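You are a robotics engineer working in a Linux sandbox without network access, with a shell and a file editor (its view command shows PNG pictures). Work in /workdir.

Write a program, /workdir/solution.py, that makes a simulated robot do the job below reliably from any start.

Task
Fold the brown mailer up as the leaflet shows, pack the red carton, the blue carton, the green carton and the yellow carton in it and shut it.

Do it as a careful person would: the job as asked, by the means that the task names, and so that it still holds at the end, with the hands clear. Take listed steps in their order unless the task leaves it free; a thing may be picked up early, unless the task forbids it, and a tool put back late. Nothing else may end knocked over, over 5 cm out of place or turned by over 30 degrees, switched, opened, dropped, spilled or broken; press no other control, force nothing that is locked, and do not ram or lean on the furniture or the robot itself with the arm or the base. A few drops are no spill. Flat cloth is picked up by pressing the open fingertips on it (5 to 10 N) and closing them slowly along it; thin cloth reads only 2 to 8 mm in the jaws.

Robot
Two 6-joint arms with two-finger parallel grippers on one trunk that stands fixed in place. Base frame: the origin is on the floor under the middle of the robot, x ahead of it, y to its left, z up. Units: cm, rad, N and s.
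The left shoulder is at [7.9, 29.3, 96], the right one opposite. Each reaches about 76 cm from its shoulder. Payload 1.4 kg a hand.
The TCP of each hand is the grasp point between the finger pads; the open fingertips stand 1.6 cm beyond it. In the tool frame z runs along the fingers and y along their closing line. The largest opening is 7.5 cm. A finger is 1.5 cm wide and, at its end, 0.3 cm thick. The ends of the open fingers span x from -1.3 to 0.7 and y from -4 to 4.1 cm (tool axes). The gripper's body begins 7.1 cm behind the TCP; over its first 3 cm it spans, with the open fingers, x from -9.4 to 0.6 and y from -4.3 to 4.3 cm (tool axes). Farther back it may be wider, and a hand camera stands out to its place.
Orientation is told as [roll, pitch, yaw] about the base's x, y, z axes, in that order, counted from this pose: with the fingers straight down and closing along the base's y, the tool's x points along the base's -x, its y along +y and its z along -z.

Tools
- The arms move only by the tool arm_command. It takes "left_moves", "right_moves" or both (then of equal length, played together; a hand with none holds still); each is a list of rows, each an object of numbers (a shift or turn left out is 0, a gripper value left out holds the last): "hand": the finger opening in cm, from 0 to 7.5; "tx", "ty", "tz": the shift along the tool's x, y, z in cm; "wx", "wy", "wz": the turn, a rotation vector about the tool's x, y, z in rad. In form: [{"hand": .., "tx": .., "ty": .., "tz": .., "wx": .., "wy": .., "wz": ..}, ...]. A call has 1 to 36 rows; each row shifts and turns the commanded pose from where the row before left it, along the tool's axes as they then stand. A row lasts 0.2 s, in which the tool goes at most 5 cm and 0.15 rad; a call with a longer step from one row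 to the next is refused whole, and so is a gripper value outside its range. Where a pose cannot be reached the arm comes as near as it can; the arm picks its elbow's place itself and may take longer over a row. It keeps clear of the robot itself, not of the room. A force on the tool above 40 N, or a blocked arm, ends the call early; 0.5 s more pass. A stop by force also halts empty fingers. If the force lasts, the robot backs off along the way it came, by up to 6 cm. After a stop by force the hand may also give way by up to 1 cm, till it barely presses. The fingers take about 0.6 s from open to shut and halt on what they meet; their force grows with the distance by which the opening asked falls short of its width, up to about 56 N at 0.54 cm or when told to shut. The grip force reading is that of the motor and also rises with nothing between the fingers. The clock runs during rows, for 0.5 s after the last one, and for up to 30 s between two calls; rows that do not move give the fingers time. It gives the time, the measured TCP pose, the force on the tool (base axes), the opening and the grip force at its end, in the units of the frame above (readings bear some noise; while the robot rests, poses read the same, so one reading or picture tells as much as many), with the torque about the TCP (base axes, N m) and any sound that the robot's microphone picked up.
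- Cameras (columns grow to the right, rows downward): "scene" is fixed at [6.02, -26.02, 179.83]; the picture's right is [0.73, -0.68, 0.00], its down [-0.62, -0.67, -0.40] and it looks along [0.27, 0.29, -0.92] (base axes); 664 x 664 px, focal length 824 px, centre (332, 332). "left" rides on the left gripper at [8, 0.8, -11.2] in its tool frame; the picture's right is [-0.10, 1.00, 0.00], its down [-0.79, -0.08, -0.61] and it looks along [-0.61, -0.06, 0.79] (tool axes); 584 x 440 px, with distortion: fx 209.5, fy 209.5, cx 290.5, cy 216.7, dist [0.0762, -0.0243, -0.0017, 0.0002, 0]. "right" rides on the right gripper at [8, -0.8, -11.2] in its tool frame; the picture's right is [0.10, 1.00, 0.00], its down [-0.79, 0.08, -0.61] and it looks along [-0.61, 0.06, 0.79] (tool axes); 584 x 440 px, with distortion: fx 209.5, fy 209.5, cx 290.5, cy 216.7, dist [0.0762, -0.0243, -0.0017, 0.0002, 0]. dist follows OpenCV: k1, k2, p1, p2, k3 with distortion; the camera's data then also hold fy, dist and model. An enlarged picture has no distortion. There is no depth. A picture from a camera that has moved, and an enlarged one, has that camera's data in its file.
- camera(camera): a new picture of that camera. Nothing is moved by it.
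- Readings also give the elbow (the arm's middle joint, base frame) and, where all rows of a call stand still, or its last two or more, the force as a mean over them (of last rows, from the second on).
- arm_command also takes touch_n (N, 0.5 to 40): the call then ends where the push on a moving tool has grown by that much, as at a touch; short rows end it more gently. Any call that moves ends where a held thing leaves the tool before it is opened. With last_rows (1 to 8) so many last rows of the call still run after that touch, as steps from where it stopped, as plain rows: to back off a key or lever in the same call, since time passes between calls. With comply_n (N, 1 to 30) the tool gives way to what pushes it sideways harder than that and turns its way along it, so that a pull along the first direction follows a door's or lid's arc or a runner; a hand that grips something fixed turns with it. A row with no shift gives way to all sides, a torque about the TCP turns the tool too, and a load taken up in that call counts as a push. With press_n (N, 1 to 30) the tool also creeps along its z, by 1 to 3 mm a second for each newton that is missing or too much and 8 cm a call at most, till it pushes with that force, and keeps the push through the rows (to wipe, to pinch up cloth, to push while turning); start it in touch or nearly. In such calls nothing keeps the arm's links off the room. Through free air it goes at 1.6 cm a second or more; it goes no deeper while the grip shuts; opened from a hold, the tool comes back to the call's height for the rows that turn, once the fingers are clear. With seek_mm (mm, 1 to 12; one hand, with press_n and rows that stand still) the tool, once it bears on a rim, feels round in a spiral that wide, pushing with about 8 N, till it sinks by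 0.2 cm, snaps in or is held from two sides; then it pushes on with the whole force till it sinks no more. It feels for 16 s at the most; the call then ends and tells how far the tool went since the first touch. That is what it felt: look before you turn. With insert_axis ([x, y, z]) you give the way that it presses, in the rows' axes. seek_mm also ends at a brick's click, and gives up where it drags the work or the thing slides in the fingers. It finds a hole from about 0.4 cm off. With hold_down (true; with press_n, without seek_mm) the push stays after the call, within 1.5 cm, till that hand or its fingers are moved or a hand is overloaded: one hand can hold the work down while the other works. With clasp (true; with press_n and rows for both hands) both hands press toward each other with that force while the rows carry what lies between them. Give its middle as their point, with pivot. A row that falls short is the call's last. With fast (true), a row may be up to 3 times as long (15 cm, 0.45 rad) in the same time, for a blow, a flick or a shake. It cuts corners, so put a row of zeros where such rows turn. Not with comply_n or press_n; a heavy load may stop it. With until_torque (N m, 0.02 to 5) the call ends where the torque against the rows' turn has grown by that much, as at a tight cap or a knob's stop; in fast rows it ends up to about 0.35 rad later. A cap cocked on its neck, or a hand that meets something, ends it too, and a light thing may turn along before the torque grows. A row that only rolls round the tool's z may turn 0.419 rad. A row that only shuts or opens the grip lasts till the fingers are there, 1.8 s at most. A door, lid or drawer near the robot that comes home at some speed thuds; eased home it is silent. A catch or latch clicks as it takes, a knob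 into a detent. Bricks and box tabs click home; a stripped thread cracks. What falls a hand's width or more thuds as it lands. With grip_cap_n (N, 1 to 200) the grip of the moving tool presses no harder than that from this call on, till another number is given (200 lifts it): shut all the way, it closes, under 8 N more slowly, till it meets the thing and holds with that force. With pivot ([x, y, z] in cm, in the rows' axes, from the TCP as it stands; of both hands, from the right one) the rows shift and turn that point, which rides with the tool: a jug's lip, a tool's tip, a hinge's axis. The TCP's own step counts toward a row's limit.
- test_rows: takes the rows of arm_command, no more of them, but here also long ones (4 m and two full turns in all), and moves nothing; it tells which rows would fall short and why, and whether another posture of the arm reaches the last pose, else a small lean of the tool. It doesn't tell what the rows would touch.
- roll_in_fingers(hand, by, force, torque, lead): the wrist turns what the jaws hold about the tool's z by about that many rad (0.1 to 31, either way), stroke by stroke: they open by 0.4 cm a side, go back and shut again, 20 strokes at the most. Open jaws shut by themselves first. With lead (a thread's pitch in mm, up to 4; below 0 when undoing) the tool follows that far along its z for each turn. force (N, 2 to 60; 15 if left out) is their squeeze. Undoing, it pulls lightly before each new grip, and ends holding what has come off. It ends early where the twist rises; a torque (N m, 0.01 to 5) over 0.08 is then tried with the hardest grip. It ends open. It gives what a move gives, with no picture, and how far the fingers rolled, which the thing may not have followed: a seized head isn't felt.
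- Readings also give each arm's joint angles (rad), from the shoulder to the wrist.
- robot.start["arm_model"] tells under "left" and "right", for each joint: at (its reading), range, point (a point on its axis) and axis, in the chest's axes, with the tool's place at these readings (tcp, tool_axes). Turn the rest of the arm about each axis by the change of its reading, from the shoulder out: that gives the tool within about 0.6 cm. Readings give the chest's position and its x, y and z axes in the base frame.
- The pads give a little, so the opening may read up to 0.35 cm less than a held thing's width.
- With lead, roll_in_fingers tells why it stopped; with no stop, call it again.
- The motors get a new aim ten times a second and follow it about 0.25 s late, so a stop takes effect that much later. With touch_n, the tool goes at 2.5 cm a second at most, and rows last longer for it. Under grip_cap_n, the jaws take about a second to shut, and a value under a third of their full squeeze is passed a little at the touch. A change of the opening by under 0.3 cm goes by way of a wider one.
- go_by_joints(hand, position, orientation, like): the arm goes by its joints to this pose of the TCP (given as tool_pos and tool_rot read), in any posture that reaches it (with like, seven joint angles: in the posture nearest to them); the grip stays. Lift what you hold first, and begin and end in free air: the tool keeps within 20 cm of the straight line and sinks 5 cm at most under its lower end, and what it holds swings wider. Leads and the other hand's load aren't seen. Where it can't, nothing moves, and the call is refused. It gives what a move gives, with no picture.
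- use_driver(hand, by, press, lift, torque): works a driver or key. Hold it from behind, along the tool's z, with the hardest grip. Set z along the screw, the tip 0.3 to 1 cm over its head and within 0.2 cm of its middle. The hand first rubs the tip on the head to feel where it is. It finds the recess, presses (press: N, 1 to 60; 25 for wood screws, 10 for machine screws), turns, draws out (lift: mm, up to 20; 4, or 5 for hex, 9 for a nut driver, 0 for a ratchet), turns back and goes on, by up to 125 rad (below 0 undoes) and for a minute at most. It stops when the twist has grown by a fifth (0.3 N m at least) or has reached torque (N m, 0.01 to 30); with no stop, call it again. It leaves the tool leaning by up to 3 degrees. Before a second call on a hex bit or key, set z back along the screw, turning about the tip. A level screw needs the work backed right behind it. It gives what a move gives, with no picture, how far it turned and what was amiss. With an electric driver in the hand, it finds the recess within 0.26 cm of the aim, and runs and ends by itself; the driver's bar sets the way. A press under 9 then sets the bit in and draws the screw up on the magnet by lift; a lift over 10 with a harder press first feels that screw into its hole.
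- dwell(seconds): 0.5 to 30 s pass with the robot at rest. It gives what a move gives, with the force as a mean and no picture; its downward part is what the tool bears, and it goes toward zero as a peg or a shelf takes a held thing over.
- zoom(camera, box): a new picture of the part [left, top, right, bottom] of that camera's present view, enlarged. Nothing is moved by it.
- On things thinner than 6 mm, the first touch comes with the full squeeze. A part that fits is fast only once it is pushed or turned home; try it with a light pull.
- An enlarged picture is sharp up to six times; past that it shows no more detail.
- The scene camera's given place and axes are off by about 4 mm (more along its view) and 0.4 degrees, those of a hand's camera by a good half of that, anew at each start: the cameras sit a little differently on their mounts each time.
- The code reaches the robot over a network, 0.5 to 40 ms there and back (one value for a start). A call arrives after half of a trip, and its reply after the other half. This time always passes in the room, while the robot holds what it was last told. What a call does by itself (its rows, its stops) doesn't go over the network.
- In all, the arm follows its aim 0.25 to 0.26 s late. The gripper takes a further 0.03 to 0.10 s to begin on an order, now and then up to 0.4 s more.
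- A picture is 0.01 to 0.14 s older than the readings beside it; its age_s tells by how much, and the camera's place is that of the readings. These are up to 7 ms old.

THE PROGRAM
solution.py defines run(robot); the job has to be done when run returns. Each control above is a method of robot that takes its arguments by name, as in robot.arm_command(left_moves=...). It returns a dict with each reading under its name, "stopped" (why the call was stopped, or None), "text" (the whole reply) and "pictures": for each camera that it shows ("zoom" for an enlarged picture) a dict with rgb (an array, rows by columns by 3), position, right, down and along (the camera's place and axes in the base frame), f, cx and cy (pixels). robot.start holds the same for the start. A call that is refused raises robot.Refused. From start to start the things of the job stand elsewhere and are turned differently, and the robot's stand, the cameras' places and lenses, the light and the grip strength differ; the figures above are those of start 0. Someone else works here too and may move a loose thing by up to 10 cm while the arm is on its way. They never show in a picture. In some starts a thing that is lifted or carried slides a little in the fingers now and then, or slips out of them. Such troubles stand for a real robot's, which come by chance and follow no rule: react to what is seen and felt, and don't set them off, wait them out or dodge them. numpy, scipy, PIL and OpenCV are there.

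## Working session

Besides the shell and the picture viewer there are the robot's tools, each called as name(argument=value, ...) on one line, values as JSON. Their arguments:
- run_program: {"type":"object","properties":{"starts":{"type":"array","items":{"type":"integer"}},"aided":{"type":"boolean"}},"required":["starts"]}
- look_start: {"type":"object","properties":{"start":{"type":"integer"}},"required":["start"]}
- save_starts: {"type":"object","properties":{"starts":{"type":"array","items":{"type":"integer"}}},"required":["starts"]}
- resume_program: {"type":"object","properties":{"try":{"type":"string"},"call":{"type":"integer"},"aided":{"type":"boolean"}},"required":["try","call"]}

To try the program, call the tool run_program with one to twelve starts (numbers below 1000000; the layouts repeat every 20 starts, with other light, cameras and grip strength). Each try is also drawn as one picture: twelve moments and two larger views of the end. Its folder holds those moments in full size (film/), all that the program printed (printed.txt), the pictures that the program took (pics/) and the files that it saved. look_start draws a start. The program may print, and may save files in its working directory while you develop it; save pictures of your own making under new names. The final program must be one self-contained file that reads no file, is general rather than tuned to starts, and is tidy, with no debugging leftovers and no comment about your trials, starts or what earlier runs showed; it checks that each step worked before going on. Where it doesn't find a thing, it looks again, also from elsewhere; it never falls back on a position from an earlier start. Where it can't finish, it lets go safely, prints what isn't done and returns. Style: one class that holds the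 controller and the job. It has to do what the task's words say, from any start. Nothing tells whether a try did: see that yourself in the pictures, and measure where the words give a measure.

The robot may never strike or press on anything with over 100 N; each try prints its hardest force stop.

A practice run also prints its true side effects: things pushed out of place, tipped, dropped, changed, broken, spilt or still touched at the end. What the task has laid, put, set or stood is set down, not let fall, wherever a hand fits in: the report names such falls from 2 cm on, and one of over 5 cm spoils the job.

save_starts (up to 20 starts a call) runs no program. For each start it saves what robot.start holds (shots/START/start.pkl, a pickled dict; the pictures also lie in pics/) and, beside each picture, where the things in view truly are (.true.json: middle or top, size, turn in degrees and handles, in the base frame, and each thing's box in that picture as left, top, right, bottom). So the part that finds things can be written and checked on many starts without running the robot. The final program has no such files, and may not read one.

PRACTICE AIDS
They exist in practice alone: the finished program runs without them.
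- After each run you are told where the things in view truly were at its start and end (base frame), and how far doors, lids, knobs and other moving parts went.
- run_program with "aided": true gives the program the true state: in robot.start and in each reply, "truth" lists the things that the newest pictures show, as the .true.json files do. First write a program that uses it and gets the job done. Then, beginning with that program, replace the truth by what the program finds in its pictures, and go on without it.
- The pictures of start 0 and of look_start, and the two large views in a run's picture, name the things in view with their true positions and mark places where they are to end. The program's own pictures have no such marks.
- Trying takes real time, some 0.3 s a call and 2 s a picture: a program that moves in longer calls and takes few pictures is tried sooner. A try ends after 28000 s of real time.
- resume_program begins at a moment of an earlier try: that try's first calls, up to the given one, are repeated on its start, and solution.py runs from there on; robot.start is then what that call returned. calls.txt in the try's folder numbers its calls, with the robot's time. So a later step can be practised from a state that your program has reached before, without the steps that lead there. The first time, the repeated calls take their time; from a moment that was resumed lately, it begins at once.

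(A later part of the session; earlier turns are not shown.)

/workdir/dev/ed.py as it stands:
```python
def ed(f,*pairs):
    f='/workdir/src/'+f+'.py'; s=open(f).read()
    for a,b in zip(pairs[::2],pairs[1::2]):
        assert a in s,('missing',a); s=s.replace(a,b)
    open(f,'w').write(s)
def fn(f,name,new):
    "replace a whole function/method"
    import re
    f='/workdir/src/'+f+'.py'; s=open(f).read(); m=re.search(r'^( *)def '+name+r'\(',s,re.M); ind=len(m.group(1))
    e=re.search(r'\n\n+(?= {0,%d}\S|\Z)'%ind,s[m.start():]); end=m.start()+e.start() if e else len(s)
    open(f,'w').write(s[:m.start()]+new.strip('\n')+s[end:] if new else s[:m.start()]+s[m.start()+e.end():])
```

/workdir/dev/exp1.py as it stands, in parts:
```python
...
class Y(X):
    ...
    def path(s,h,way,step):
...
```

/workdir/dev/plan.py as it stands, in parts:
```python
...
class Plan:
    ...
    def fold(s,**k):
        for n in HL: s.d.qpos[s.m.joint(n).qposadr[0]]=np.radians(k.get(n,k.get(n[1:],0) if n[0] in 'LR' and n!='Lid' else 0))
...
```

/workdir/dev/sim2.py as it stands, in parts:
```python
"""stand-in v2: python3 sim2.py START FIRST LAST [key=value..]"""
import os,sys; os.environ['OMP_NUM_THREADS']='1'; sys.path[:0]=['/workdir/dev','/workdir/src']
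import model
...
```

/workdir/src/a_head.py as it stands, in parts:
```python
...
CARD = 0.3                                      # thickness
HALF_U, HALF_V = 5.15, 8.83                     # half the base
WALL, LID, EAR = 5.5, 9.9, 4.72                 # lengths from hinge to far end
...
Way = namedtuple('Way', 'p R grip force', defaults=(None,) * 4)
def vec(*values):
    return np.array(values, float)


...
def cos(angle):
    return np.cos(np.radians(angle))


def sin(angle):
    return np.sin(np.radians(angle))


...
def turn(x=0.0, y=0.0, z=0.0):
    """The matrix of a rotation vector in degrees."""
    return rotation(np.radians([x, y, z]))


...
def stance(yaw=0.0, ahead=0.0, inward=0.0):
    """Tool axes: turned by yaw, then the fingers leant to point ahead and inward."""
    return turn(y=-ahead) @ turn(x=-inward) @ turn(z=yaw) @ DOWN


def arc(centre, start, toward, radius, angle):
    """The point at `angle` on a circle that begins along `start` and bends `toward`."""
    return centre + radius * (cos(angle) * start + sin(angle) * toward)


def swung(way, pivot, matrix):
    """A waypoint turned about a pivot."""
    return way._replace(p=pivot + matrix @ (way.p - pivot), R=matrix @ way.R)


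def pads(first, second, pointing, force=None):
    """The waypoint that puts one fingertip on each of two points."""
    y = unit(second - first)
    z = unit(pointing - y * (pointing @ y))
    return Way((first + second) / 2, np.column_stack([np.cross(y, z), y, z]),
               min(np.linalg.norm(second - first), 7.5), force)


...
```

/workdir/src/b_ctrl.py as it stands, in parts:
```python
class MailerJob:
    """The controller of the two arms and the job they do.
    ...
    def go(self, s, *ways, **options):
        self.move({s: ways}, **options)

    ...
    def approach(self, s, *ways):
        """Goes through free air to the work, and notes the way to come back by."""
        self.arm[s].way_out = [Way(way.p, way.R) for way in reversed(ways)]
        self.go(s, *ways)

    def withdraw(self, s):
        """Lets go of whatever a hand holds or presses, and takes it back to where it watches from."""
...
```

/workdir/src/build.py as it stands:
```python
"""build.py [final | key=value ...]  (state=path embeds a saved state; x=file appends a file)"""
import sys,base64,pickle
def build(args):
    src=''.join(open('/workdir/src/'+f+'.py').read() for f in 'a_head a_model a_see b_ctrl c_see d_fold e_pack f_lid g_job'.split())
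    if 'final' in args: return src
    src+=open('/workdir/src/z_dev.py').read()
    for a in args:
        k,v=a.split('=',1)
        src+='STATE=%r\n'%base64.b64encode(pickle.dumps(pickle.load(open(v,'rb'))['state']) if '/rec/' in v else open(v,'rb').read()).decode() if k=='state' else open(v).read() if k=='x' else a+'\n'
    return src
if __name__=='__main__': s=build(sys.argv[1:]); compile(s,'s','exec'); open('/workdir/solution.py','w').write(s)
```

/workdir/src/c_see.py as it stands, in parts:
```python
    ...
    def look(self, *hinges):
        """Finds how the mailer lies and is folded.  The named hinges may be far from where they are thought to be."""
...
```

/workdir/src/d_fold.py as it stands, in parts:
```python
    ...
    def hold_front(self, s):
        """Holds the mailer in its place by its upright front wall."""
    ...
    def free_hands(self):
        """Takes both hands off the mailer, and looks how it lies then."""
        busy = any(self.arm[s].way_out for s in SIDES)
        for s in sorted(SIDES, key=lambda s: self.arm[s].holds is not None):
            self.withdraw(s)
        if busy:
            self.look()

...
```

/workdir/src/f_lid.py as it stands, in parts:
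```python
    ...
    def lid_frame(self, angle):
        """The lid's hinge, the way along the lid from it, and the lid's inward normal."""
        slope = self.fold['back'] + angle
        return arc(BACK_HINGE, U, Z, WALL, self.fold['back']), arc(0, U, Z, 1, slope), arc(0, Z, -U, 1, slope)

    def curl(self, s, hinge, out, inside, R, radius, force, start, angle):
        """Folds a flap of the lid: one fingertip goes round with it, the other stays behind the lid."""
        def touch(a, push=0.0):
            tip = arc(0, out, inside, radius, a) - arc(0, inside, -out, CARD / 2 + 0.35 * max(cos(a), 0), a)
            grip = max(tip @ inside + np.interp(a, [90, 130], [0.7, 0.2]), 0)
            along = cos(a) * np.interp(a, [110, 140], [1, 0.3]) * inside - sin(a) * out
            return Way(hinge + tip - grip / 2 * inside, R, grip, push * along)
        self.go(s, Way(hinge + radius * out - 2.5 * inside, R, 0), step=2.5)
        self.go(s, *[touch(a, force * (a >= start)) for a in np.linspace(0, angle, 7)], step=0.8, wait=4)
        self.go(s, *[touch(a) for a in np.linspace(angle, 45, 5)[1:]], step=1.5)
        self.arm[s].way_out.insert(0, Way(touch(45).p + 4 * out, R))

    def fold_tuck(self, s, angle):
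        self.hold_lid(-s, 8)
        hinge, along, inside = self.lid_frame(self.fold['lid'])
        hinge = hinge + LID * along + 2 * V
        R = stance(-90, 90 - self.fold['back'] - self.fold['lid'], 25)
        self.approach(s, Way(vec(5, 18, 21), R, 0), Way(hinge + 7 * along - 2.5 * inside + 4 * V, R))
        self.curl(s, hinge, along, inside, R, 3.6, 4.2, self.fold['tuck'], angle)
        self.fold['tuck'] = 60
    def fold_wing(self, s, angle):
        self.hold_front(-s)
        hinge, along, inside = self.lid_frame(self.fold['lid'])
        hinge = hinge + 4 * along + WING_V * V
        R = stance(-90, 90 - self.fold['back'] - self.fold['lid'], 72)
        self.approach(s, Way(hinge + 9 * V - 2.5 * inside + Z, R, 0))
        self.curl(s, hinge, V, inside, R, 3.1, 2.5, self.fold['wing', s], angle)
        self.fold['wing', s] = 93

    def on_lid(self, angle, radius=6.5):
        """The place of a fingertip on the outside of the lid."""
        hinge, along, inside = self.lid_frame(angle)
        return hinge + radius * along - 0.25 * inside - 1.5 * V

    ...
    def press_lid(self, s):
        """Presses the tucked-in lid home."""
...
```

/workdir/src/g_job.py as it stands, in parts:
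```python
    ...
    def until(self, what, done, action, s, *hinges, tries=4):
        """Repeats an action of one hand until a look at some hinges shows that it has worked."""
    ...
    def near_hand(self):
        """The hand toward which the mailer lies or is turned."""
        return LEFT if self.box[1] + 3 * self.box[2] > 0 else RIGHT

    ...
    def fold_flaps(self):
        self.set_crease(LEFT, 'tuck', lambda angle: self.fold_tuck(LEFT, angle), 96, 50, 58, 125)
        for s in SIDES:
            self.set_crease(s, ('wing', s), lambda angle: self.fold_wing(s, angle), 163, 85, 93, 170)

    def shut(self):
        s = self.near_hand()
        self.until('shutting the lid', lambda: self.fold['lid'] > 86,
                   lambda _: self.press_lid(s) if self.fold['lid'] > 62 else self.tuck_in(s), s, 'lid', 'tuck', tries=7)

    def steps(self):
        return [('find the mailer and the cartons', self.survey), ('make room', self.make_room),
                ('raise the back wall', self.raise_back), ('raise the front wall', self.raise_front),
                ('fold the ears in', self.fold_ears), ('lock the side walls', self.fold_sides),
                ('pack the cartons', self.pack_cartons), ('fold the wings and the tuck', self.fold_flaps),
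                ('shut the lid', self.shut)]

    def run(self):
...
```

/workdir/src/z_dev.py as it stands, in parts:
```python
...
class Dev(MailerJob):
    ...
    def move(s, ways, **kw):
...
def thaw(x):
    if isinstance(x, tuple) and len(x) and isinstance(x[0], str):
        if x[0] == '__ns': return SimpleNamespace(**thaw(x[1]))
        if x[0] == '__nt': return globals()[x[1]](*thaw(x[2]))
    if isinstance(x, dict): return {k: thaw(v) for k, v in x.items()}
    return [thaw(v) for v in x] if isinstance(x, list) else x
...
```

```bash
cd /workdir && cp -r src src_v074 && cat > /tmp/e1.py <<'EOF'
import sys; sys.path.insert(0,'/workdir/dev')
from ed import *
fn('f_lid','curl','''
    def curl(self, s, hinge, out, inside, R, radius, force, start, angle):
        """Folds a flap of the lid: one fingertip goes round with it, the other stays behind the lid."""
        def touch(a, push=0.0):
            tip = arc(0, out, inside, radius, a) - arc(0, inside, -out, CARD / 2 + 0.35 * max(cos(a), 0), a)
            grip = max(tip @ inside + np.interp(a, [90, 130], [0.7, 0.2]), 0)
            along = cos(a) * np.interp(a, [110, 140], [1, 0.3]) * inside - sin(a) * out
            return Way(hinge + tip - grip / 2 * inside, R, grip, push * along)
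        self.go(s, Way(hinge + radius * out - 2.5 * inside, R, 0), step=2.5)
        extra = 0
        for a in (0, 16, 32, 48, 64):
            self.go(s, touch(a, (force + extra) * (a >= start)), step=0.8)
            while extra < 3 and a >= start and (touch(a).p - self.tip(s)) @ inside > 0.5:
                extra += 0.75
                self.go(s, touch(a, force + extra))
        self.go(s, *[touch(a, force) for a in np.linspace(80, angle, 4)], step=0.8, wait=4)
        self.go(s, *[touch(a) for a in np.linspace(angle, 45, 5)[1:]], step=1.5)
        self.arm[s].way_out.insert(0, Way(touch(45).p + 4 * out, R))
''')
fn('f_lid','tuck_in','''
    def astride(self, lid, tuck, radii, force):
        """The waypoint with one fingertip on the lid and one on the tuck, at some distances from their hinges."""
        hinge, along, inside = self.lid_frame(lid)
        on_tuck = arc(hinge + LID * along - 1.5 * V, along, inside, radii[1], tuck) - arc(0, inside, -along, 0.25, tuck)
        return pads(on_tuck, self.on_lid(lid, radii[0]), stance(inward=25)[:, 2], force)

    def lower_lid(self, s):
        """Creases the lid's hinge by bearing down on its far edge, so that the box does not slide."""
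        def on_edge(lid, force):
            return self.astride(lid, np.interp(force, [0, 6], [self.fold['tuck'], 92]), (9.2, 1.3), -force * Z)
        self.free_hands()
        rest = self.fold['lid']
        start = on_edge(rest - 2, 0)
        self.approach(s, Way(vec(start.p[0], 16, start.p[2] + 5), start.R, start.grip), Way(start.p + 4 * Z))
        self.go(s, start, on_edge(rest, 6), step=1)
        self.fold['back'] = 90
        self.arm[s].way_out = [Way(vec(0, -1.5, 19)), Way(vec(0, 16, 19))]
        self.go(s, *[on_edge(a, min(1.6 / sin(a), 6)) for a in np.linspace(max(rest, 0) + 8, 58, 6)], step=0.6, wait=3)
        self.go(s, on_edge(45, 0), on_edge(30, 0), step=1)
        self.fold['lid'] = 32

    def tuck_in(self, s):
        """Brings the lid down between two fingertips, one of which bends the tuck in behind the front wall.

        The other hand backs the box meanwhile.
        """
        def on_both(lid, tuck):
            _, along, inside = self.lid_frame(lid)
            push, spring = np.clip((tuck - 58) / 12, 0, 4.2), min(0.45 * (lid - rest), 15.5)
            force = arc(0, inside, -along, push, tuck) + (spring - push * (3.1 + LID * cos(tuck))) / 6.5 * inside
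            return self.astride(lid, tuck, (6.5, 2.8), force)

        def on_lid_alone(lid, u, z, force):
            return pads(vec(u, -1.5, z), self.on_lid(lid), stance(inward=25)[:, 2], -force * Z)
        self.free_hands()
        behind, backing = 8.5 + 15 * cos(min(self.fold['back'], 90)), vec(HALF_U + 0.85, 0, 2.2)
        self.approach(-s, Way(vec(behind, 17, 10), stance(inward=58), 0), Way(vec(behind, 0, 2.2)))
        self.go(-s, Way(backing), step=0.8)
        rest, trim = min(self.fold['back'] + self.fold['lid'] - 90, 52), np.zeros(3)
        self.fold['back'] = 90
        start = on_both(rest, self.fold['tuck'])
        start = swung(start, start.p - start.grip / 2 * start.R[:, 1], turn(y=-20))
        self.approach(s, Way(vec(start.p[0], 16, start.p[2] + 6), start.R, start.grip), Way(start.p + 5 * Z))
        self.go(s, Way(start.p), step=1.2)
        for lid, tuck in ((13, 78), (25, 92), (37, 102), (47, 109), (54, 114), (61, 115), (69, 113)):
            way = on_both(max(lid, rest), tuck)
            self.arm[s].holds, self.arm[s].way_out = 'tuck', [Way(way.p + 9 * Z, grip=7.5), Way(way.p + vec(0, 18, 10))]
            for _ in range(3):
                self.move({s: [way._replace(force=way.force + trim)],
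                           -s: [Way(backing, force=-max(way.force[0] + trim[0] - 1.5, 0) * U)]}, step=0.6)
                miss = (way.p - self.tip(s)) * (U + Z) + max(self.tip(-s)[0] - backing[0], 0) * U
                trim = np.clip(trim + 1.8 * miss, -2.5, 2.5)
                if np.linalg.norm(miss) < 0.2:
                    break
        self.move({s: [on_lid_alone(73, -5.6, 6.8, 2.5)], -s: [Way(backing, force=0 * Z)]}, step=0.3)
        self.go(s, on_lid_alone(79, -6.8, 7.5, 3), on_lid_alone(91, -7, 7.5, 6), step=0.6, wait=3)
        self.fold.update({'lid': 88, 'tuck': 90})
''')
fn('g_job','shut','''
    def shut(self):
        s = self.near_hand()
        self.until('lowering the lid', lambda: self.fold['lid'] > 18, lambda _: self.lower_lid(s), s, 'lid', 'tuck')
        self.until('tucking the lid in', lambda: self.fold['lid'] > 62, lambda _: self.tuck_in(s),
                   s, 'lid', 'tuck', tries=6)
        self.press_lid(s)
        self.withdraw(s)
        self.look('lid', 'tuck')
        if self.fold['lid'] < 86:
            raise InterruptedError('the lid has sprung open')
''')
ed('g_job',"96, 50, 58, 125)","96, 50, 58, 108)")
EOF
python3 /tmp/e1.py && python3 src/build.py TRUTH=False GUARD=True state=runs/074_start6/state_7.pkl FIRST=7 "SPLIT=('lower_lid',)"; ls dev; tail -5 runs/074_start8/log.txt | cut -c1-200;  tail -4 runs/074_start13/log.txt | cut -c1-200
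```

```text
a1.py
a10.py
a11.py
a12.py
a2.py
a3.py
a4.py
a5.py
a6.py
a7.py
a8.py
a9.py
all0.png
all1.png
arm0.py
b.sh
cal14.pkl
cal14.py
cal9.pkl
d.sh
dry.py
ed.py
evc.py
evl.py
exp0.py
exp1.py
film.py
g.sh
geo0.py
h.sh
hinge.py
kin.py
l.sh
last.py
lay.py
lay2.py
lib0.py
looks.py
m.png
m2.png
mk.sh
model.py
mont.py
old_side.py
pics.py
plan.py
rec.py
rect.png
rect_raw.png
s.png
scn.py
shw.py
sim.py
sim2.py
st1.py
st2.py
st3.py
st4.py
st5.py
st6.py
st7.py
sum.py
t1.py
v.sh
vis0.py
507 751 withdraw l @-0.3,24.0,14.0 e-0.3,0.1,-0.1 F-1,-0,1 w7.49  box 36.9,4.1,0.0/0
  cartons red 13.1,23.5/32 blue 10.1,-13.0/163 green 22.5,32.9/1 yellow 16.8,-13.3/152
FAILED RuntimeError: the blue carton cannot be reached

END box 36.9,4.1,0.0/0 F=88 B=91 Lid=-12 Lfe=89 Lbe=90 Lo=90 Lt=80 Li=100 Lw=-9 Rfe=89 Rbe=90 Ro=90 Rt=81 Ri=98
  cartons red 10.2,10.5/103 blue 2.2,-3.8/93 green 15.3,15.8/81 yellow 11.5,-21.5/172
FAILED RuntimeError: the red carton cannot be reached

END box 36.4,6.5,0.0/0 F=87 B=87 Lfe=89 Lbe=89 Lo=90 Lt=80 Li=99 Rfe=89 Rbe=89 Ro=90 Rt=80 Ri=99
```

resume_program(try="074_start6", call=614, aided=true)

```text
start 6: the program ran to its end; ended at 1186 s after 180 calls; force stops 0; side effects: none; picture: runs/075_start6/film.png
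truly, at the start (base frame, cm): brown mailer middle [32.4, 2.1, 74.1], turned -100.0 degrees; red carton middle [44.3, 18.9, 75.0], turned -96.0 degrees; brown mailer inside top [32.8, 2.0, 74.3], turned -100.0 degrees; blue carton middle [42.2, -16.4, 75.0], turned -178.0 degrees; green carton middle [54.6, 18.0, 75.0], turned -107.0 degrees; yellow carton middle [53.7, -17.7, 75.0], turned 48.0 degrees; brown mailer right wall top middle [29.9, -12.4, 74.1], turned to -0.0 degrees (shut 90.0, open 0.0); brown mailer right outer wall middle [30.4, -9.4, 74.1], turned to -0.0 degrees (shut 90.0, open 0.0); brown mailer right inner wall middle [29.4, -15.4, 74.1], turned to -0.0 degrees (shut 90.0, open 0.0); brown mailer right back ear middle [38.2, -9.8, 74.1], turned to 0.0 degrees (shut 90.0, open 0.0); brown mailer right front ear middle [22.9, -7.2, 74.1], turned to -0.0 degrees (shut 90.0, open 0.0); brown mailer back wall middle [40.2, 0.7, 74.1], turned to -0.0 degrees (shut 90.0, open 0.0); brown mailer right lid wing middle [46.2, -10.1, 74.1], turned to 0.0 degrees (shut 90.0, open 0.0); brown mailer left front ear middle [26.5, 13.9, 74.1], turned to -0.0 degrees (shut 90.0, open 0.0); brown mailer left outer wall middle [34.3, 13.5, 74.1], turned to -0.0 degrees (shut 90.0, open 0.0); brown mailer left wall top middle [34.8, 16.5, 74.1], turned to -0.0 degrees (shut 90.0, open 0.0)
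truly, at the end (base frame, cm): brown mailer middle [26.9, 0.6, 74.1], turned -78.0 degrees; red carton middle [29.4, 4.8, 75.3], turned -79.0 degrees; brown mailer inside top [27.3, 0.7, 74.3], turned -78.0 degrees; blue carton middle [30.7, -1.7, 75.3], turned -76.0 degrees; green carton middle [24.4, 4.4, 75.3], turned 100.0 degrees; yellow carton middle [26.1, -2.7, 75.3], turned 102.0 degrees; brown mailer right wall top middle [28.6, -7.7, 79.7], turned to 80.9 degrees (shut 90.0, open 0.0); brown mailer left wall top middle [25.2, 9.0, 79.7], turned to 79.7 degrees (shut 90.0, open 0.0); brown mailer right outer wall middle [28.7, -8.0, 76.9], turned to 89.6 degrees (shut 90.0, open 0.0); brown mailer left back ear middle [28.0, 9.5, 76.7], turned to 89.5 degrees (shut 90.0, open 0.0); brown mailer right front ear middle [25.6, -8.3, 76.9], turned to 89.4 degrees (shut 90.0, open 0.0); brown mailer right inner wall middle [28.6, -7.3, 77.1], turned to 98.3 degrees (shut 90.0, open 0.0); brown mailer right lid wing middle [28.5, -6.9, 77.4], turned to 90.4 degrees (shut 90.0, open 0.0); brown mailer right back ear middle [31.4, -7.1, 76.7], turned to 89.5 degrees (shut 90.0, open 0.0); brown mailer left outer wall middle [25.1, 9.3, 76.9], turned to 89.6 degrees (shut 90.0, open 0.0); brown mailer left inner wall middle [25.3, 8.6, 77.1], turned to 99.4 degrees (shut 90.0, open 0.0)
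truly, parts that move: brown mailer right wall top turns from 90 (shut) to 0 (open) degrees: -0 at the start, -0.9 to 99.5 on the way, 80.9 at the end; brown mailer right outer wall turns from 90 (shut) to 0 (open) degrees: -0 at the start, -0.3 to 90.5 on the way, 89.6 at the end; brown mailer right inner wall turns from 90 (shut) to 0 (open) degrees: -0 at the start, -0 to 110.4 on the way, 98.3 at the end; brown mailer right back ear turns from 90 (shut) to 0 (open) degrees: 0 at the start, -46 to 143 on the way, 89.5 at the end; brown mailer right front ear turns from 90 (shut) to 0 (open) degrees: -0 at the start, -35.3 to 145.4 on the way, 89.4 at the end; brown mailer back wall turns from 90 (shut) to 0 (open) degrees: -0 at the start, -0 to 152.4 on the way, 91.4 at the end; brown mailer right lid wing turns from 90 (shut) to 0 (open) degrees: 0 at the start, 0 to 159.2 on the way, 90.4 at the end; brown mailer left front ear turns from 90 (shut) to 0 (open) degrees: -0 at the start, -35.3 to 140.1 on the way, 89.4 at the end
```

```bash
cd /workdir; python3 dev/sum.py 075; grep -v "withdraw\|hold_front\|pinch\|carry" runs/075_start6/log.txt | cut -c1-140 | head -110
```

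```text
## 6 T70(+4) Lw19 Lw90 Rw93 |8@705 <W 726 9> Lid4 T62 Lid35 T65 Lid94 T93(+5) Lid93 T99(+11?) |9@794 END box 26.9,0.6,12.0/0 Lid=91 T=88 Lw=91 Rw=90
-- folding the tuck
615 902 approach r @6.0,16.5,11.7 e0.3,0.5,-0.1 F-4,-1,1 w5.03  box 36.6,1.1,0.0/0
616 903 take_lid r @5.8,6.2,8.0 e-0.4,0.2,-0.1 F1,0,3 w5.03  box 36.6,1.1,0.0/0
619 907 hold_lid r @5.8,6.2,8.0 e0.2,0.3,-0.0 F-2,-3,9 w0.24  box 37.4,0.8,0.0/0
  look 620 37.3,0.8,-0.2 | err -0.1,-0.0,-0.2
622 912 approach l @9.3,6.0,22.3 e0.6,-0.0,-0.1 F-4,1,-2 w0.00  box 37.3,0.7,0.0/0
623 913 curl l @9.1,2.0,18.9 e-0.1,0.3,-0.1 F-0,1,1 w0.00  box 37.3,0.7,0.0/0
624 914 curl l @7.2,2.0,19.1 e0.1,0.3,-0.3 F4,-2,1 w0.00  box 37.3,0.7,0.0/0
625 915 curl l @6.7,2.0,19.1 e-0.5,0.3,-0.3 F6,-2,-0 w1.17  box 37.1,0.6,2.0/0 T=13
626 916 curl l @6.1,2.0,18.8 e-0.2,0.3,-0.1 F7,-0,5 w2.15  box 37.0,0.5,3.0/0 Lid=2 T=15
627 917 curl l @5.7,2.0,18.3 e0.6,0.2,0.2 F8,-1,6 w3.09  box 36.9,0.5,3.0/0 T=18 Rw=2
628 918 curl l @5.7,2.0,18.3 e0.6,0.2,0.2 F8,-1,8 w3.09  box 36.9,0.5,3.0/0
629 919 curl l @5.7,2.0,18.3 e0.6,0.2,0.2 F2,4,5 w3.09  box 36.9,0.5,3.0/0
630 919 curl l @5.7,2.0,18.3 e0.6,0.2,0.2 F2,2,5 w3.09  box 36.9,0.5,3.0/0
631 920 curl l @5.7,2.0,18.3 e0.6,0.2,0.2 F2,2,6 w3.08  box 36.9,0.5,3.0/0
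632 921 curl l @5.3,2.0,17.4 e0.0,0.2,-0.1 F5,-1,8 w3.81  box 36.9,0.5,3.0/0 T=62
633 926 curl l @4.8,2.0,15.4 e0.6,0.2,0.1 F1,2,8 w4.20  box 36.8,0.5,3.0/0 T=116
634 928 curl l @5.7,2.0,18.4 e0.2,0.4,-0.1 F-4,1,-0 w3.00  box 36.9,0.6,2.0/0 T=66
  look 637 36.9,0.7,1.3 [T=70] | err -0.1,0.1,-0.7 T+4
-- folding the left wing
  look 643 37.0,0.6,0.7 | err -0.0,-0.0,-0.3
646 948 approach r @-5.3,2.5,7.6 e-0.7,0.7,-0.1 F-2,0,1 w3.97  box 37.0,0.6,1.0/0
  look 651 37.0,0.8,-0.2 | err -0.1,0.0,-0.2
653 957 approach l @8.3,16.7,10.5 e0.5,0.4,-0.1 F-4,-1,0 w0.02  box 37.1,0.8,0.0/0
654 958 curl l @8.3,10.8,9.5 e-0.7,0.2,-0.1 F3,2,-2 w0.02  box 37.1,0.8,0.0/0
655 960 curl l @6.4,10.8,9.6 e-0.1,0.2,0.0 F5,2,-2 w0.02  box 37.1,0.8,0.0/0
656 961 curl l @6.0,10.8,9.6 e-0.5,0.2,-0.0 F3,1,-3 w1.10  box 37.1,0.8,0.0/1 Lw=10
657 962 curl l @5.5,10.6,9.6 e-0.3,0.2,-0.0 F-1,1,0 w2.03  box 37.1,0.8,0.0/1
658 963 curl l @5.2,10.1,9.7 e-0.1,0.1,-0.1 F4,5,0 w2.78  box 37.1,0.8,0.0/2 Lw=22
659 964 curl l @4.8,9.4,9.7 e-0.0,0.1,-0.0 F5,5,-2 w3.36  box 37.1,0.8,0.0/2 Lw=37
660 970 curl l @5.4,4.8,9.7 e0.6,0.1,0.1 F-2,2,2 w1.25  box 37.1,0.7,0.0/4 F=91 Lid=4 Lw=19
661 972 curl l @5.2,10.2,9.7 e0.4,0.3,-0.1 F-3,-2,2 w2.61  box 36.9,0.9,1.0/4
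  look 664 36.9,1.1,0.3 [Lw=19] | err -0.0,0.2,-0.7 tip-5
666 982 approach l @7.2,16.7,10.8 e0.3,0.4,-0.3 F-3,-2,-0 w0.00  box 36.9,0.9,1.0/4
667 983 curl l @7.2,10.8,9.8 e-0.5,0.3,-0.1 F3,2,-2 w0.00  box 36.9,0.9,1.0/4
668 984 curl l @5.3,10.8,9.7 e-0.1,0.3,-0.2 F3,2,-2 w0.00  box 36.9,0.9,1.0/4
669 985 curl l @4.9,10.8,9.6 e0.0,0.3,-0.2 F4,1,-1 w1.09  box 36.9,0.9,1.0/4
670 986 curl l @4.4,10.6,9.6 e-0.4,0.1,-0.2 F3,0,-2 w1.99  box 36.9,0.9,1.0/4 Lw=28
671 988 curl l @4.0,10.1,9.6 e-0.2,0.1,-0.1 F4,2,-1 w2.79  box 36.9,0.9,1.0/4 Lw=37
672 988 curl l @3.7,9.4,9.6 e-0.4,0.2,-0.2 F4,4,-2 w3.37  box 36.9,0.9,1.0/4 Lw=54
673 994 curl l @4.3,4.8,9.6 e0.7,0.2,-0.3 F-4,1,2 w1.26  box 37.1,0.7,-1.0/0 F=88 Lid=-0 Lw=160
674 997 curl l @4.1,10.2,9.6 e0.3,0.2,-0.1 F-4,-1,1 w2.58  box 37.1,0.7,-1.0/0 Lw=91
  look 677 37.2,0.8,-1.2 [Lw=90] | err 0.1,0.1,-0.2
-- folding the right wing
  look 683 37.1,0.7,-1.2 | err -0.1,0.0,-0.2
686 1016 approach l @-5.2,2.5,7.6 e-0.7,0.8,-0.2 F-0,-0,2 w3.96  box 37.2,0.7,-1.0/0
  look 691 37.4,0.9,0.0 | err -0.1,0.0,0.0
693 1025 approach r @7.6,16.7,10.7 e0.1,0.3,-0.1 F-4,-2,1 w0.01  box 37.5,0.9,0.0/1
694 1026 curl r @7.6,10.8,9.7 e-0.3,0.2,-0.1 F2,0,-1 w0.01  box 37.5,0.9,0.0/1
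695 1027 curl r @5.7,10.8,9.7 e-0.1,0.3,-0.2 F4,1,-3 w0.01  box 37.5,0.9,0.0/1
696 1028 curl r @5.2,10.8,9.7 e-0.1,0.3,-0.3 F4,0,-2 w1.09  box 37.5,0.9,0.0/1 Rw=10
697 1030 curl r @4.8,10.6,9.6 e-0.1,0.3,-0.2 F4,2,-2 w1.97  box 37.4,0.9,0.0/3 Rw=18
698 1030 curl r @4.4,10.1,9.6 e-0.1,0.3,-0.2 F6,3,-2 w2.75  box 37.4,0.9,0.0/3 Rw=32
699 1032 curl r @4.1,9.4,9.6 e-0.3,0.3,-0.1 F3,4,-2 w3.32  box 37.4,0.9,0.0/4 F=90 Rw=54
700 1038 curl r @4.6,4.8,9.6 e0.2,0.4,-0.2 F-0,2,1 w1.26  box 37.6,1.0,2.0/0 F=86 Rw=159
701 1040 curl r @4.5,10.2,9.6 e0.1,0.3,0.0 F-3,-2,2 w2.67  box 37.6,1.0,2.0/0 Rw=91
  look 704 37.7,1.1,1.1 [Rw=93] | err 0.1,0.1,-0.9 Rw+3?
== MARK 8 call 705 t 1044.4 box 37.6,1.0,2.0/0 F=86 B=91 T=60 Lfe=89 Lbe=90 Lo=90 Lt=80 Li=100 Lw=91 Rfe=89 Rbe=90 Ro=90 Rt=81 Ri=98 Rw=91
-- lowering the lid
  look 710 37.6,1.1,1.2 | err -0.0,0.1,-0.8
713 1059 approach l @5.0,-1.5,19.6 e0.1,0.3,-0.3 F-5,2,-1 w2.03 STRAIN19 box 37.6,1.0,2.0/0
714 1060 lower_lid l @5.0,-1.5,15.6 e0.2,0.4,0.3 F-1,-1,3 w2.03 STRAIN19 box 37.6,1.0,2.0/0 Lid=3
715 1062 lower_lid l @4.5,-1.5,15.3 e0.6,0.7,-1.0 F6,-2,-0 w2.03 STRAIN14 box 37.2,1.0,1.0/0 Lid=5
716 1063 lower_lid l @3.0,-1.5,15.1 e0.8,0.4,-1.0 F6,-4,1 w2.03  box 35.7,0.8,-4.0/0
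717 1064 lower_lid l @1.5,-1.5,14.7 e0.4,0.7,-0.7 F5,-3,0 w2.03  box 33.6,1.0,-3.0/0
718 1065 lower_lid l @-0.0,-1.5,14.0 e0.2,0.7,-0.7 F5,-2,0 w2.03  box 32.1,1.1,-3.0/0
719 1066 lower_lid l @-1.4,-1.5,13.0 e-0.2,0.7,-0.5 F4,-3,0 w2.03  box 29.7,1.2,-1.0/0
720 1068 lower_lid l @-2.5,-1.5,11.9 e0.1,0.6,-0.5 F5,-2,1 w2.00  box 28.8,1.1,1.0/0 Lid=10
721 1072 lower_lid l @-3.5,-1.5,10.5 e-0.2,0.6,-0.5 F3,-1,-0 w2.02  box 25.0,0.9,9.0/0 Lid=5
722 1073 lower_lid l @-2.2,-1.5,12.4 e1.0,-0.1,0.0 F-3,2,-0 w2.02  box 25.0,0.9,9.0/0
723 1074 lower_lid l @-0.2,-1.5,14.1 e1.0,0.0,-0.3 F-5,2,-0 w2.02  box 25.0,0.9,9.0/0
  WIDE look 726 9
  look 726 25.1,1.0,8.3 [Lid=4] [T=62] | err 0.1,0.1,-0.7
737 1102 approach l @4.3,-1.5,19.6 e-0.2,0.5,-0.4 F-4,2,-0 w2.03  box 25.0,0.9,9.0/0
738 1104 lower_lid l @4.3,-1.5,15.6 e-0.3,0.4,0.2 F-1,1,4 w2.05  box 25.0,0.9,9.0/0 T=64
739 1105 lower_lid l @3.9,-1.5,15.2 e-0.7,0.3,-0.1 F1,-2,6 w2.06  box 25.0,0.9,9.0/0 Lid=9 T=97
740 1106 lower_lid l @2.6,-1.5,15.0 e-0.3,0.3,-0.1 F2,-3,8 w2.05  box 25.0,0.9,9.0/0 Lid=15 T=102
741 1107 lower_lid l @1.1,-1.5,14.5 e-0.4,0.3,-0.2 F1,-2,5 w2.05  box 25.0,0.9,9.0/0 Lid=24 T=98
742 1109 lower_lid l @-0.3,-1.5,13.8 e-0.2,0.3,-0.2 F-0,-1,5 w1.78  box 25.2,0.9,9.0/0 Lid=33 T=92
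743 1111 lower_lid l @-1.5,-1.5,12.9 e-0.2,0.4,-0.3 F1,-3,3 w2.29  box 25.2,0.9,9.0/0 Lid=42 T=81
744 1112 lower_lid l @-2.6,-1.5,11.8 e-0.2,0.4,-0.2 F0,-2,2 w2.02  box 25.3,0.9,9.0/0 Lid=51
745 1116 lower_lid l @-3.5,-1.5,10.5 e-0.2,0.4,-0.2 F-1,-2,2 w2.02  box 25.3,0.9,9.0/0 Lid=60 T=75
746 1117 lower_lid l @-2.2,-1.5,12.4 e0.7,-0.1,-0.0 F-2,3,1 w2.02  box 26.4,0.6,12.0/0 Lid=46 T=67
747 1119 lower_lid l @-0.2,-1.5,14.1 e0.5,0.3,-0.1 F-3,3,-1 w2.02  box 26.5,0.6,13.0/0 Lid=34
  look 750 26.6,0.8,12.5 [Lid=35] [T=65] | err 0.1,0.2,-0.5
-- tucking the lid in
753 1129 approach r @8.5,-0.0,2.2 e-0.8,0.4,-0.1 F-3,-1,2 w0.01  box 26.5,0.6,13.0/0
754 1130 tuck_in r @6.0,-0.0,2.2 e-0.2,0.3,-0.2 F3,-0,-4 w0.01  box 26.5,0.6,13.0/0
755 1134 approach l @-0.6,-1.5,18.2 e-0.1,0.3,0.0 F-2,2,-1 w5.52  box 26.5,0.6,13.0/0
756 1136 tuck_in l @-0.6,-1.5,13.2 e-0.1,0.5,-0.1 F-1,0,2 w5.50  box 26.5,0.6,13.0/0 T=73
757 1137 tuck_in l @-0.8,-1.5,12.0 e0.5,0.2,0.0 F-5,3,1 w5.13  box 26.6,0.6,13.0/0 Lid=36 T=87
758 1138 tuck_in l @-0.8,-1.5,12.0 e0.3,0.1,-0.0 F-0,-1,3 w5.12  box 26.7,0.6,13.0/0
759 1138 tuck_in l @-0.8,-1.5,12.0 e0.2,0.1,0.0 F-1,0,1 w5.12  box 26.7,0.6,13.0/0 T=83
760 1139 tuck_in l @-0.6,-1.5,11.7 e-0.3,0.2,-0.0 F1,-3,2 w4.74  box 26.7,0.6,13.0/0 Lid=41
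761 1140 tuck_in l @-0.6,-1.5,11.7 e-0.2,0.2,-0.2 F1,-4,3 w4.74  box 26.7,0.7,13.0/0 T=88
762 1141 tuck_in l @-0.6,-1.5,11.7 e-0.1,0.2,-0.2 F-3,0,0 w4.74  box 26.7,0.7,13.0/0
763 1142 tuck_in l @-0.7,-1.5,11.3 e-0.1,0.3,-0.1 F-0,-3,3 w4.38  box 26.8,0.7,12.0/0 Lid=44 T=101
764 1143 tuck_in l @-1.4,-1.5,10.1 e-0.2,0.2,-0.2 F-2,-3,2 w4.38  box 26.8,0.7,12.0/0 Lid=54 T=103
765 1144 tuck_in l @-1.4,-1.5,10.1 e-0.1,0.3,-0.3 F-2,-3,2 w4.39  box 26.8,0.7,12.0/0 T=108
766 1144 tuck_in l @-1.4,-1.5,10.1 e-0.0,0.3,-0.3 F-4,1,2 w4.39  box 26.8,0.7,12.0/0
767 1146 tuck_in l @-1.8,-1.5,9.2 e-0.1,0.3,-0.3 F-4,-2,2 w3.91  box 26.8,0.7,12.0/0 Lid=62 T=113
768 1146 tuck_in l @-1.8,-1.5,9.2 e0.2,0.3,-0.2 F-4,-1,2 w3.91  box 27.0,0.8,12.0/0
769 1147 tuck_in l @-1.8,-1.5,9.2 e0.2,0.3,-0.2 F-5,2,0 w3.91  box 27.0,0.8,12.0/0
770 1148 tuck_in l @-2.2,-1.5,8.3 e0.3,0.3,-0.1 F-4,1,4 w3.91  box 27.0,0.8,12.0/0 Lid=66
771 1149 tuck_in l @-2.5,-1.5,7.3 e0.9,0.3,0.3 F-11,5,12 w3.98  box 27.1,0.7,12.0/0 Lid=70 T=118
772 1150 tuck_in l @-2.5,-1.5,7.3 e0.8,0.3,0.2 F-9,4,13 w3.99  box 27.1,0.7,12.0/1
773 1150 tuck_in l @-2.5,-1.5,7.3 e0.8,0.3,0.2 F-7,3,13 w4.02  box 27.1,0.7,12.0/1 T=116
774 1152 tuck_in l @-3.3,-1.5,7.3 e1.0,0.1,-0.1 F0,2,3 w4.80  box 27.1,0.7,12.0/0 Lid=75 T=99
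775 1157 tuck_in l @-4.2,-1.5,6.6 e1.5,0.1,-0.0 F2,5,22 w5.57  box 26.9,0.8,12.0/0 Lid=91 T=88
  look 779 26.9,0.9,11.0 [Lid=94] [T=93] | err 0.0,0.2,-1.0 Lid+3 T+5
```

```bash
cd /workdir && cat > /tmp/e2.py <<'EOF'
import sys; sys.path.insert(0,'/workdir/dev')
from ed import *
ed('f_lid',"""            tip = arc(0, out, inside, radius, a) - arc(0, inside, -out, CARD / 2 + 0.35 * max(cos(a), 0), a)
""","""            give = np.interp(a, [0, 20, 100, 150], [0, 0.7, 0.7, 0]) * inside
            tip = arc(give, out, inside, radius, a) - arc(0, inside, -out, CARD / 2 + 0.35 * max(cos(a), 0), a)
""","""        self.hold_front(-s)
        hinge, along""","""        self.hold_front(-s)
        self.fold['back'] = 89
        hinge, along""",
"(61, 115), (69, 113))","(61, 115), (67, 113))","on_lid_alone(91, -7, 7.5, 6)","on_lid_alone(88, -7, 7.5, 4)")
fn('f_lid','lower_lid','''
    def lower_lid(self, s):
        """Creases the lid's hinge by bearing down on its far edge, so that the box does not slide."""
        def on_edge(lid):
            return self.astride(lid, np.interp(lid, [10, 50], [96, 76]), (9.2, 1.4), -1.6 / sin(max(lid, 15)) * Z)
        if np.linalg.norm((self.box - self.work)[:2]) > 2:
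            self.hold_front(-s)
        self.free_hands()
        place, rest = self.box, self.fold['lid']
        p, R, _, _ = on_edge(rest)
        self.approach(s, Way(vec(p[0], 16, p[2] + 6), R, 4.2), Way(p + vec(-0.3, 0, 4)))
        self.go(s, Way(p - 0.3 * U, force=-2 * Z), on_edge(rest), step=0.5)
        self.fold.update({'back': 90, 'lid': 22, 'tuck': 95})
        self.arm[s].way_out = [Way(vec(0, -1.5, 19), grip=5), Way(vec(0, 16, 19))]
        self.go(s, on_edge(rest / 2 + 11), on_edge(22), step=0.6)
        self.look()
        if np.linalg.norm((self.box - place)[:2]) > 1.8:
            raise InterruptedError('the box slides instead')
        self.fold.update({'back': 90, 'lid': 34, 'tuck': 62})
        self.go(s, *map(on_edge, (31, 40, 49, 58)), step=0.6, wait=3)
        self.go(s, on_edge(48)._replace(force=0 * Z), step=1)
''')
EOF
python3 /tmp/e2.py
cat > dev/off.py <<'EOF'
"offline: load(state path) gives a job without a robot"
import sys,pickle; sys.path.insert(0,'/workdir/src')
import build
G={}; exec(build.build([]),G); globals().update({k:v for k,v in G.items() if not k.startswith('__')})
def load(p):
    d=pickle.load(open(p,'rb')); d=d.get('state',d); d.pop('n',0); j=MailerJob.__new__(MailerJob); j.__dict__.update(thaw(d)); return j
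EOF
cat > /tmp/o1.py <<'EOF'
import sys; sys.path.insert(0,'/workdir/dev')
from off import *
for n in (8,13):
    j=load('/workdir/runs/074_start%d/state_6.pkl'%n); print(n,j.box,j.leaflet,j.table.round(1).tolist(),{c:b.pose.round(1).tolist() for c,b in j.cartons.items()})
import json,glob
for n in range(20):
    T={}
    for f in glob.glob('/workdir/shots/%d/pics/*.true.json'%n):
        d=json.load(open(f)); d=d if isinstance(d,list) else d.get('things',d)
        for t in d:
            if t['name'].endswith('carton') or t['name']=='brown mailer': T[t['name'].split()[0][:3]]=t
    print(n,*['%s %.0f,%.0f/%.0f'%(k,*t['centre'][:2],t['yaw']%180) for k,t in sorted(T.items())])
EOF
python3 /tmp/o1.py
```

```text
8 [36.85  4.08 -0.49] 59.747977934108334 [[18.0, -13.5], [63.0, 38.3]] {'red': [50.2, 27.3, 31.0], 'blue': [42.3, -10.3, 146.5], 'green': [59.9, 36.7, 0.9], 'yellow': [53.1, -9.3, 151.5]}
13 [36.2   6.37 -0.3 ] 55.29069885587479 [[15.0, -23.6], [54.0, 28.9]] {'red': [45.3, 19.8, 109.6], 'blue': [40.4, -20.2, 73.4], 'green': [51.8, 22.1, 80.6], 'yellow': [47.8, -15.3, 170.9]}
0 blu 40,-18/86 bro 23,2/69 gre 50,23/155 red 46,16/5 yel 50,-18/127
1 blu 51,-11/69 bro 38,5/99 gre 66,15/116 red 60,26/78 yel 59,-12/82
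2 blu 56,-20/11 bro 40,1/79 gre 53,18/142 red 66,11/112 yel 65,-21/44
3 blu 50,-9/169 bro 33,14/90 gre 51,34/70 red 42,36/20 yel 56,-0/110
4 blu 42,-16/140 bro 31,5/111 gre 47,29/56 red 32,27/143 yel 54,-10/56
5 blu 54,-16/176 bro 28,12/72 gre 53,27/142 red 44,32/138 yel 40,-14/85
6 blu 42,-16/2 bro 32,2/80 gre 55,18/73 red 44,19/84 yel 54,-18/48
7 blu 40,-30/135 bro 34,-9/77 gre 54,13/170 red 33,15/103 yel 51,-31/10
8 blu 42,-10/145 bro 30,8/80 gre 59,37/1 red 50,28/32 yel 53,-9/152
9 blu 51,-15/146 bro 35,1/103 gre 57,19/52 red 48,29/11 yel 60,-12/2
10 blu 47,-12/166 bro 42,9/65 gre 59,20/115 red 55,31/147 yel 61,-12/32
11 blu 37,-22/158 bro 44,1/104 gre 61,21/50 red 52,23/108 yel 59,-13/14
12 blu 37,-14/8 bro 28,11/77 gre 55,19/92 red 43,28/33 yel 52,-12/164
13 blu 40,-19/75 bro 29,9/60 gre 52,22/79 red 45,20/110 yel 48,-15/172
14 blu 50,-22/89 bro 34,0/97 gre 58,20/83 red 50,20/46 yel 56,-16/70
15 blu 61,-17/174 bro 32,8/75 gre 51,30/14 red 57,20/4 yel 59,-9/172
16 blu 51,-32/146 bro 34,-13/105 gre 50,14/139 red 61,-0/106 yel 56,-25/179
17 blu 41,-24/19 bro 30,-2/97 gre 54,14/163 red 42,16/12 yel 47,-31/0
18 blu 41,-29/29 bro 33,-9/81 gre 54,6/137 red 45,9/100 yel 52,-29/46
19 blu 55,-20/113 bro 30,-9/95 gre 53,12/158 red 41,11/49 yel 45,-27/88
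```

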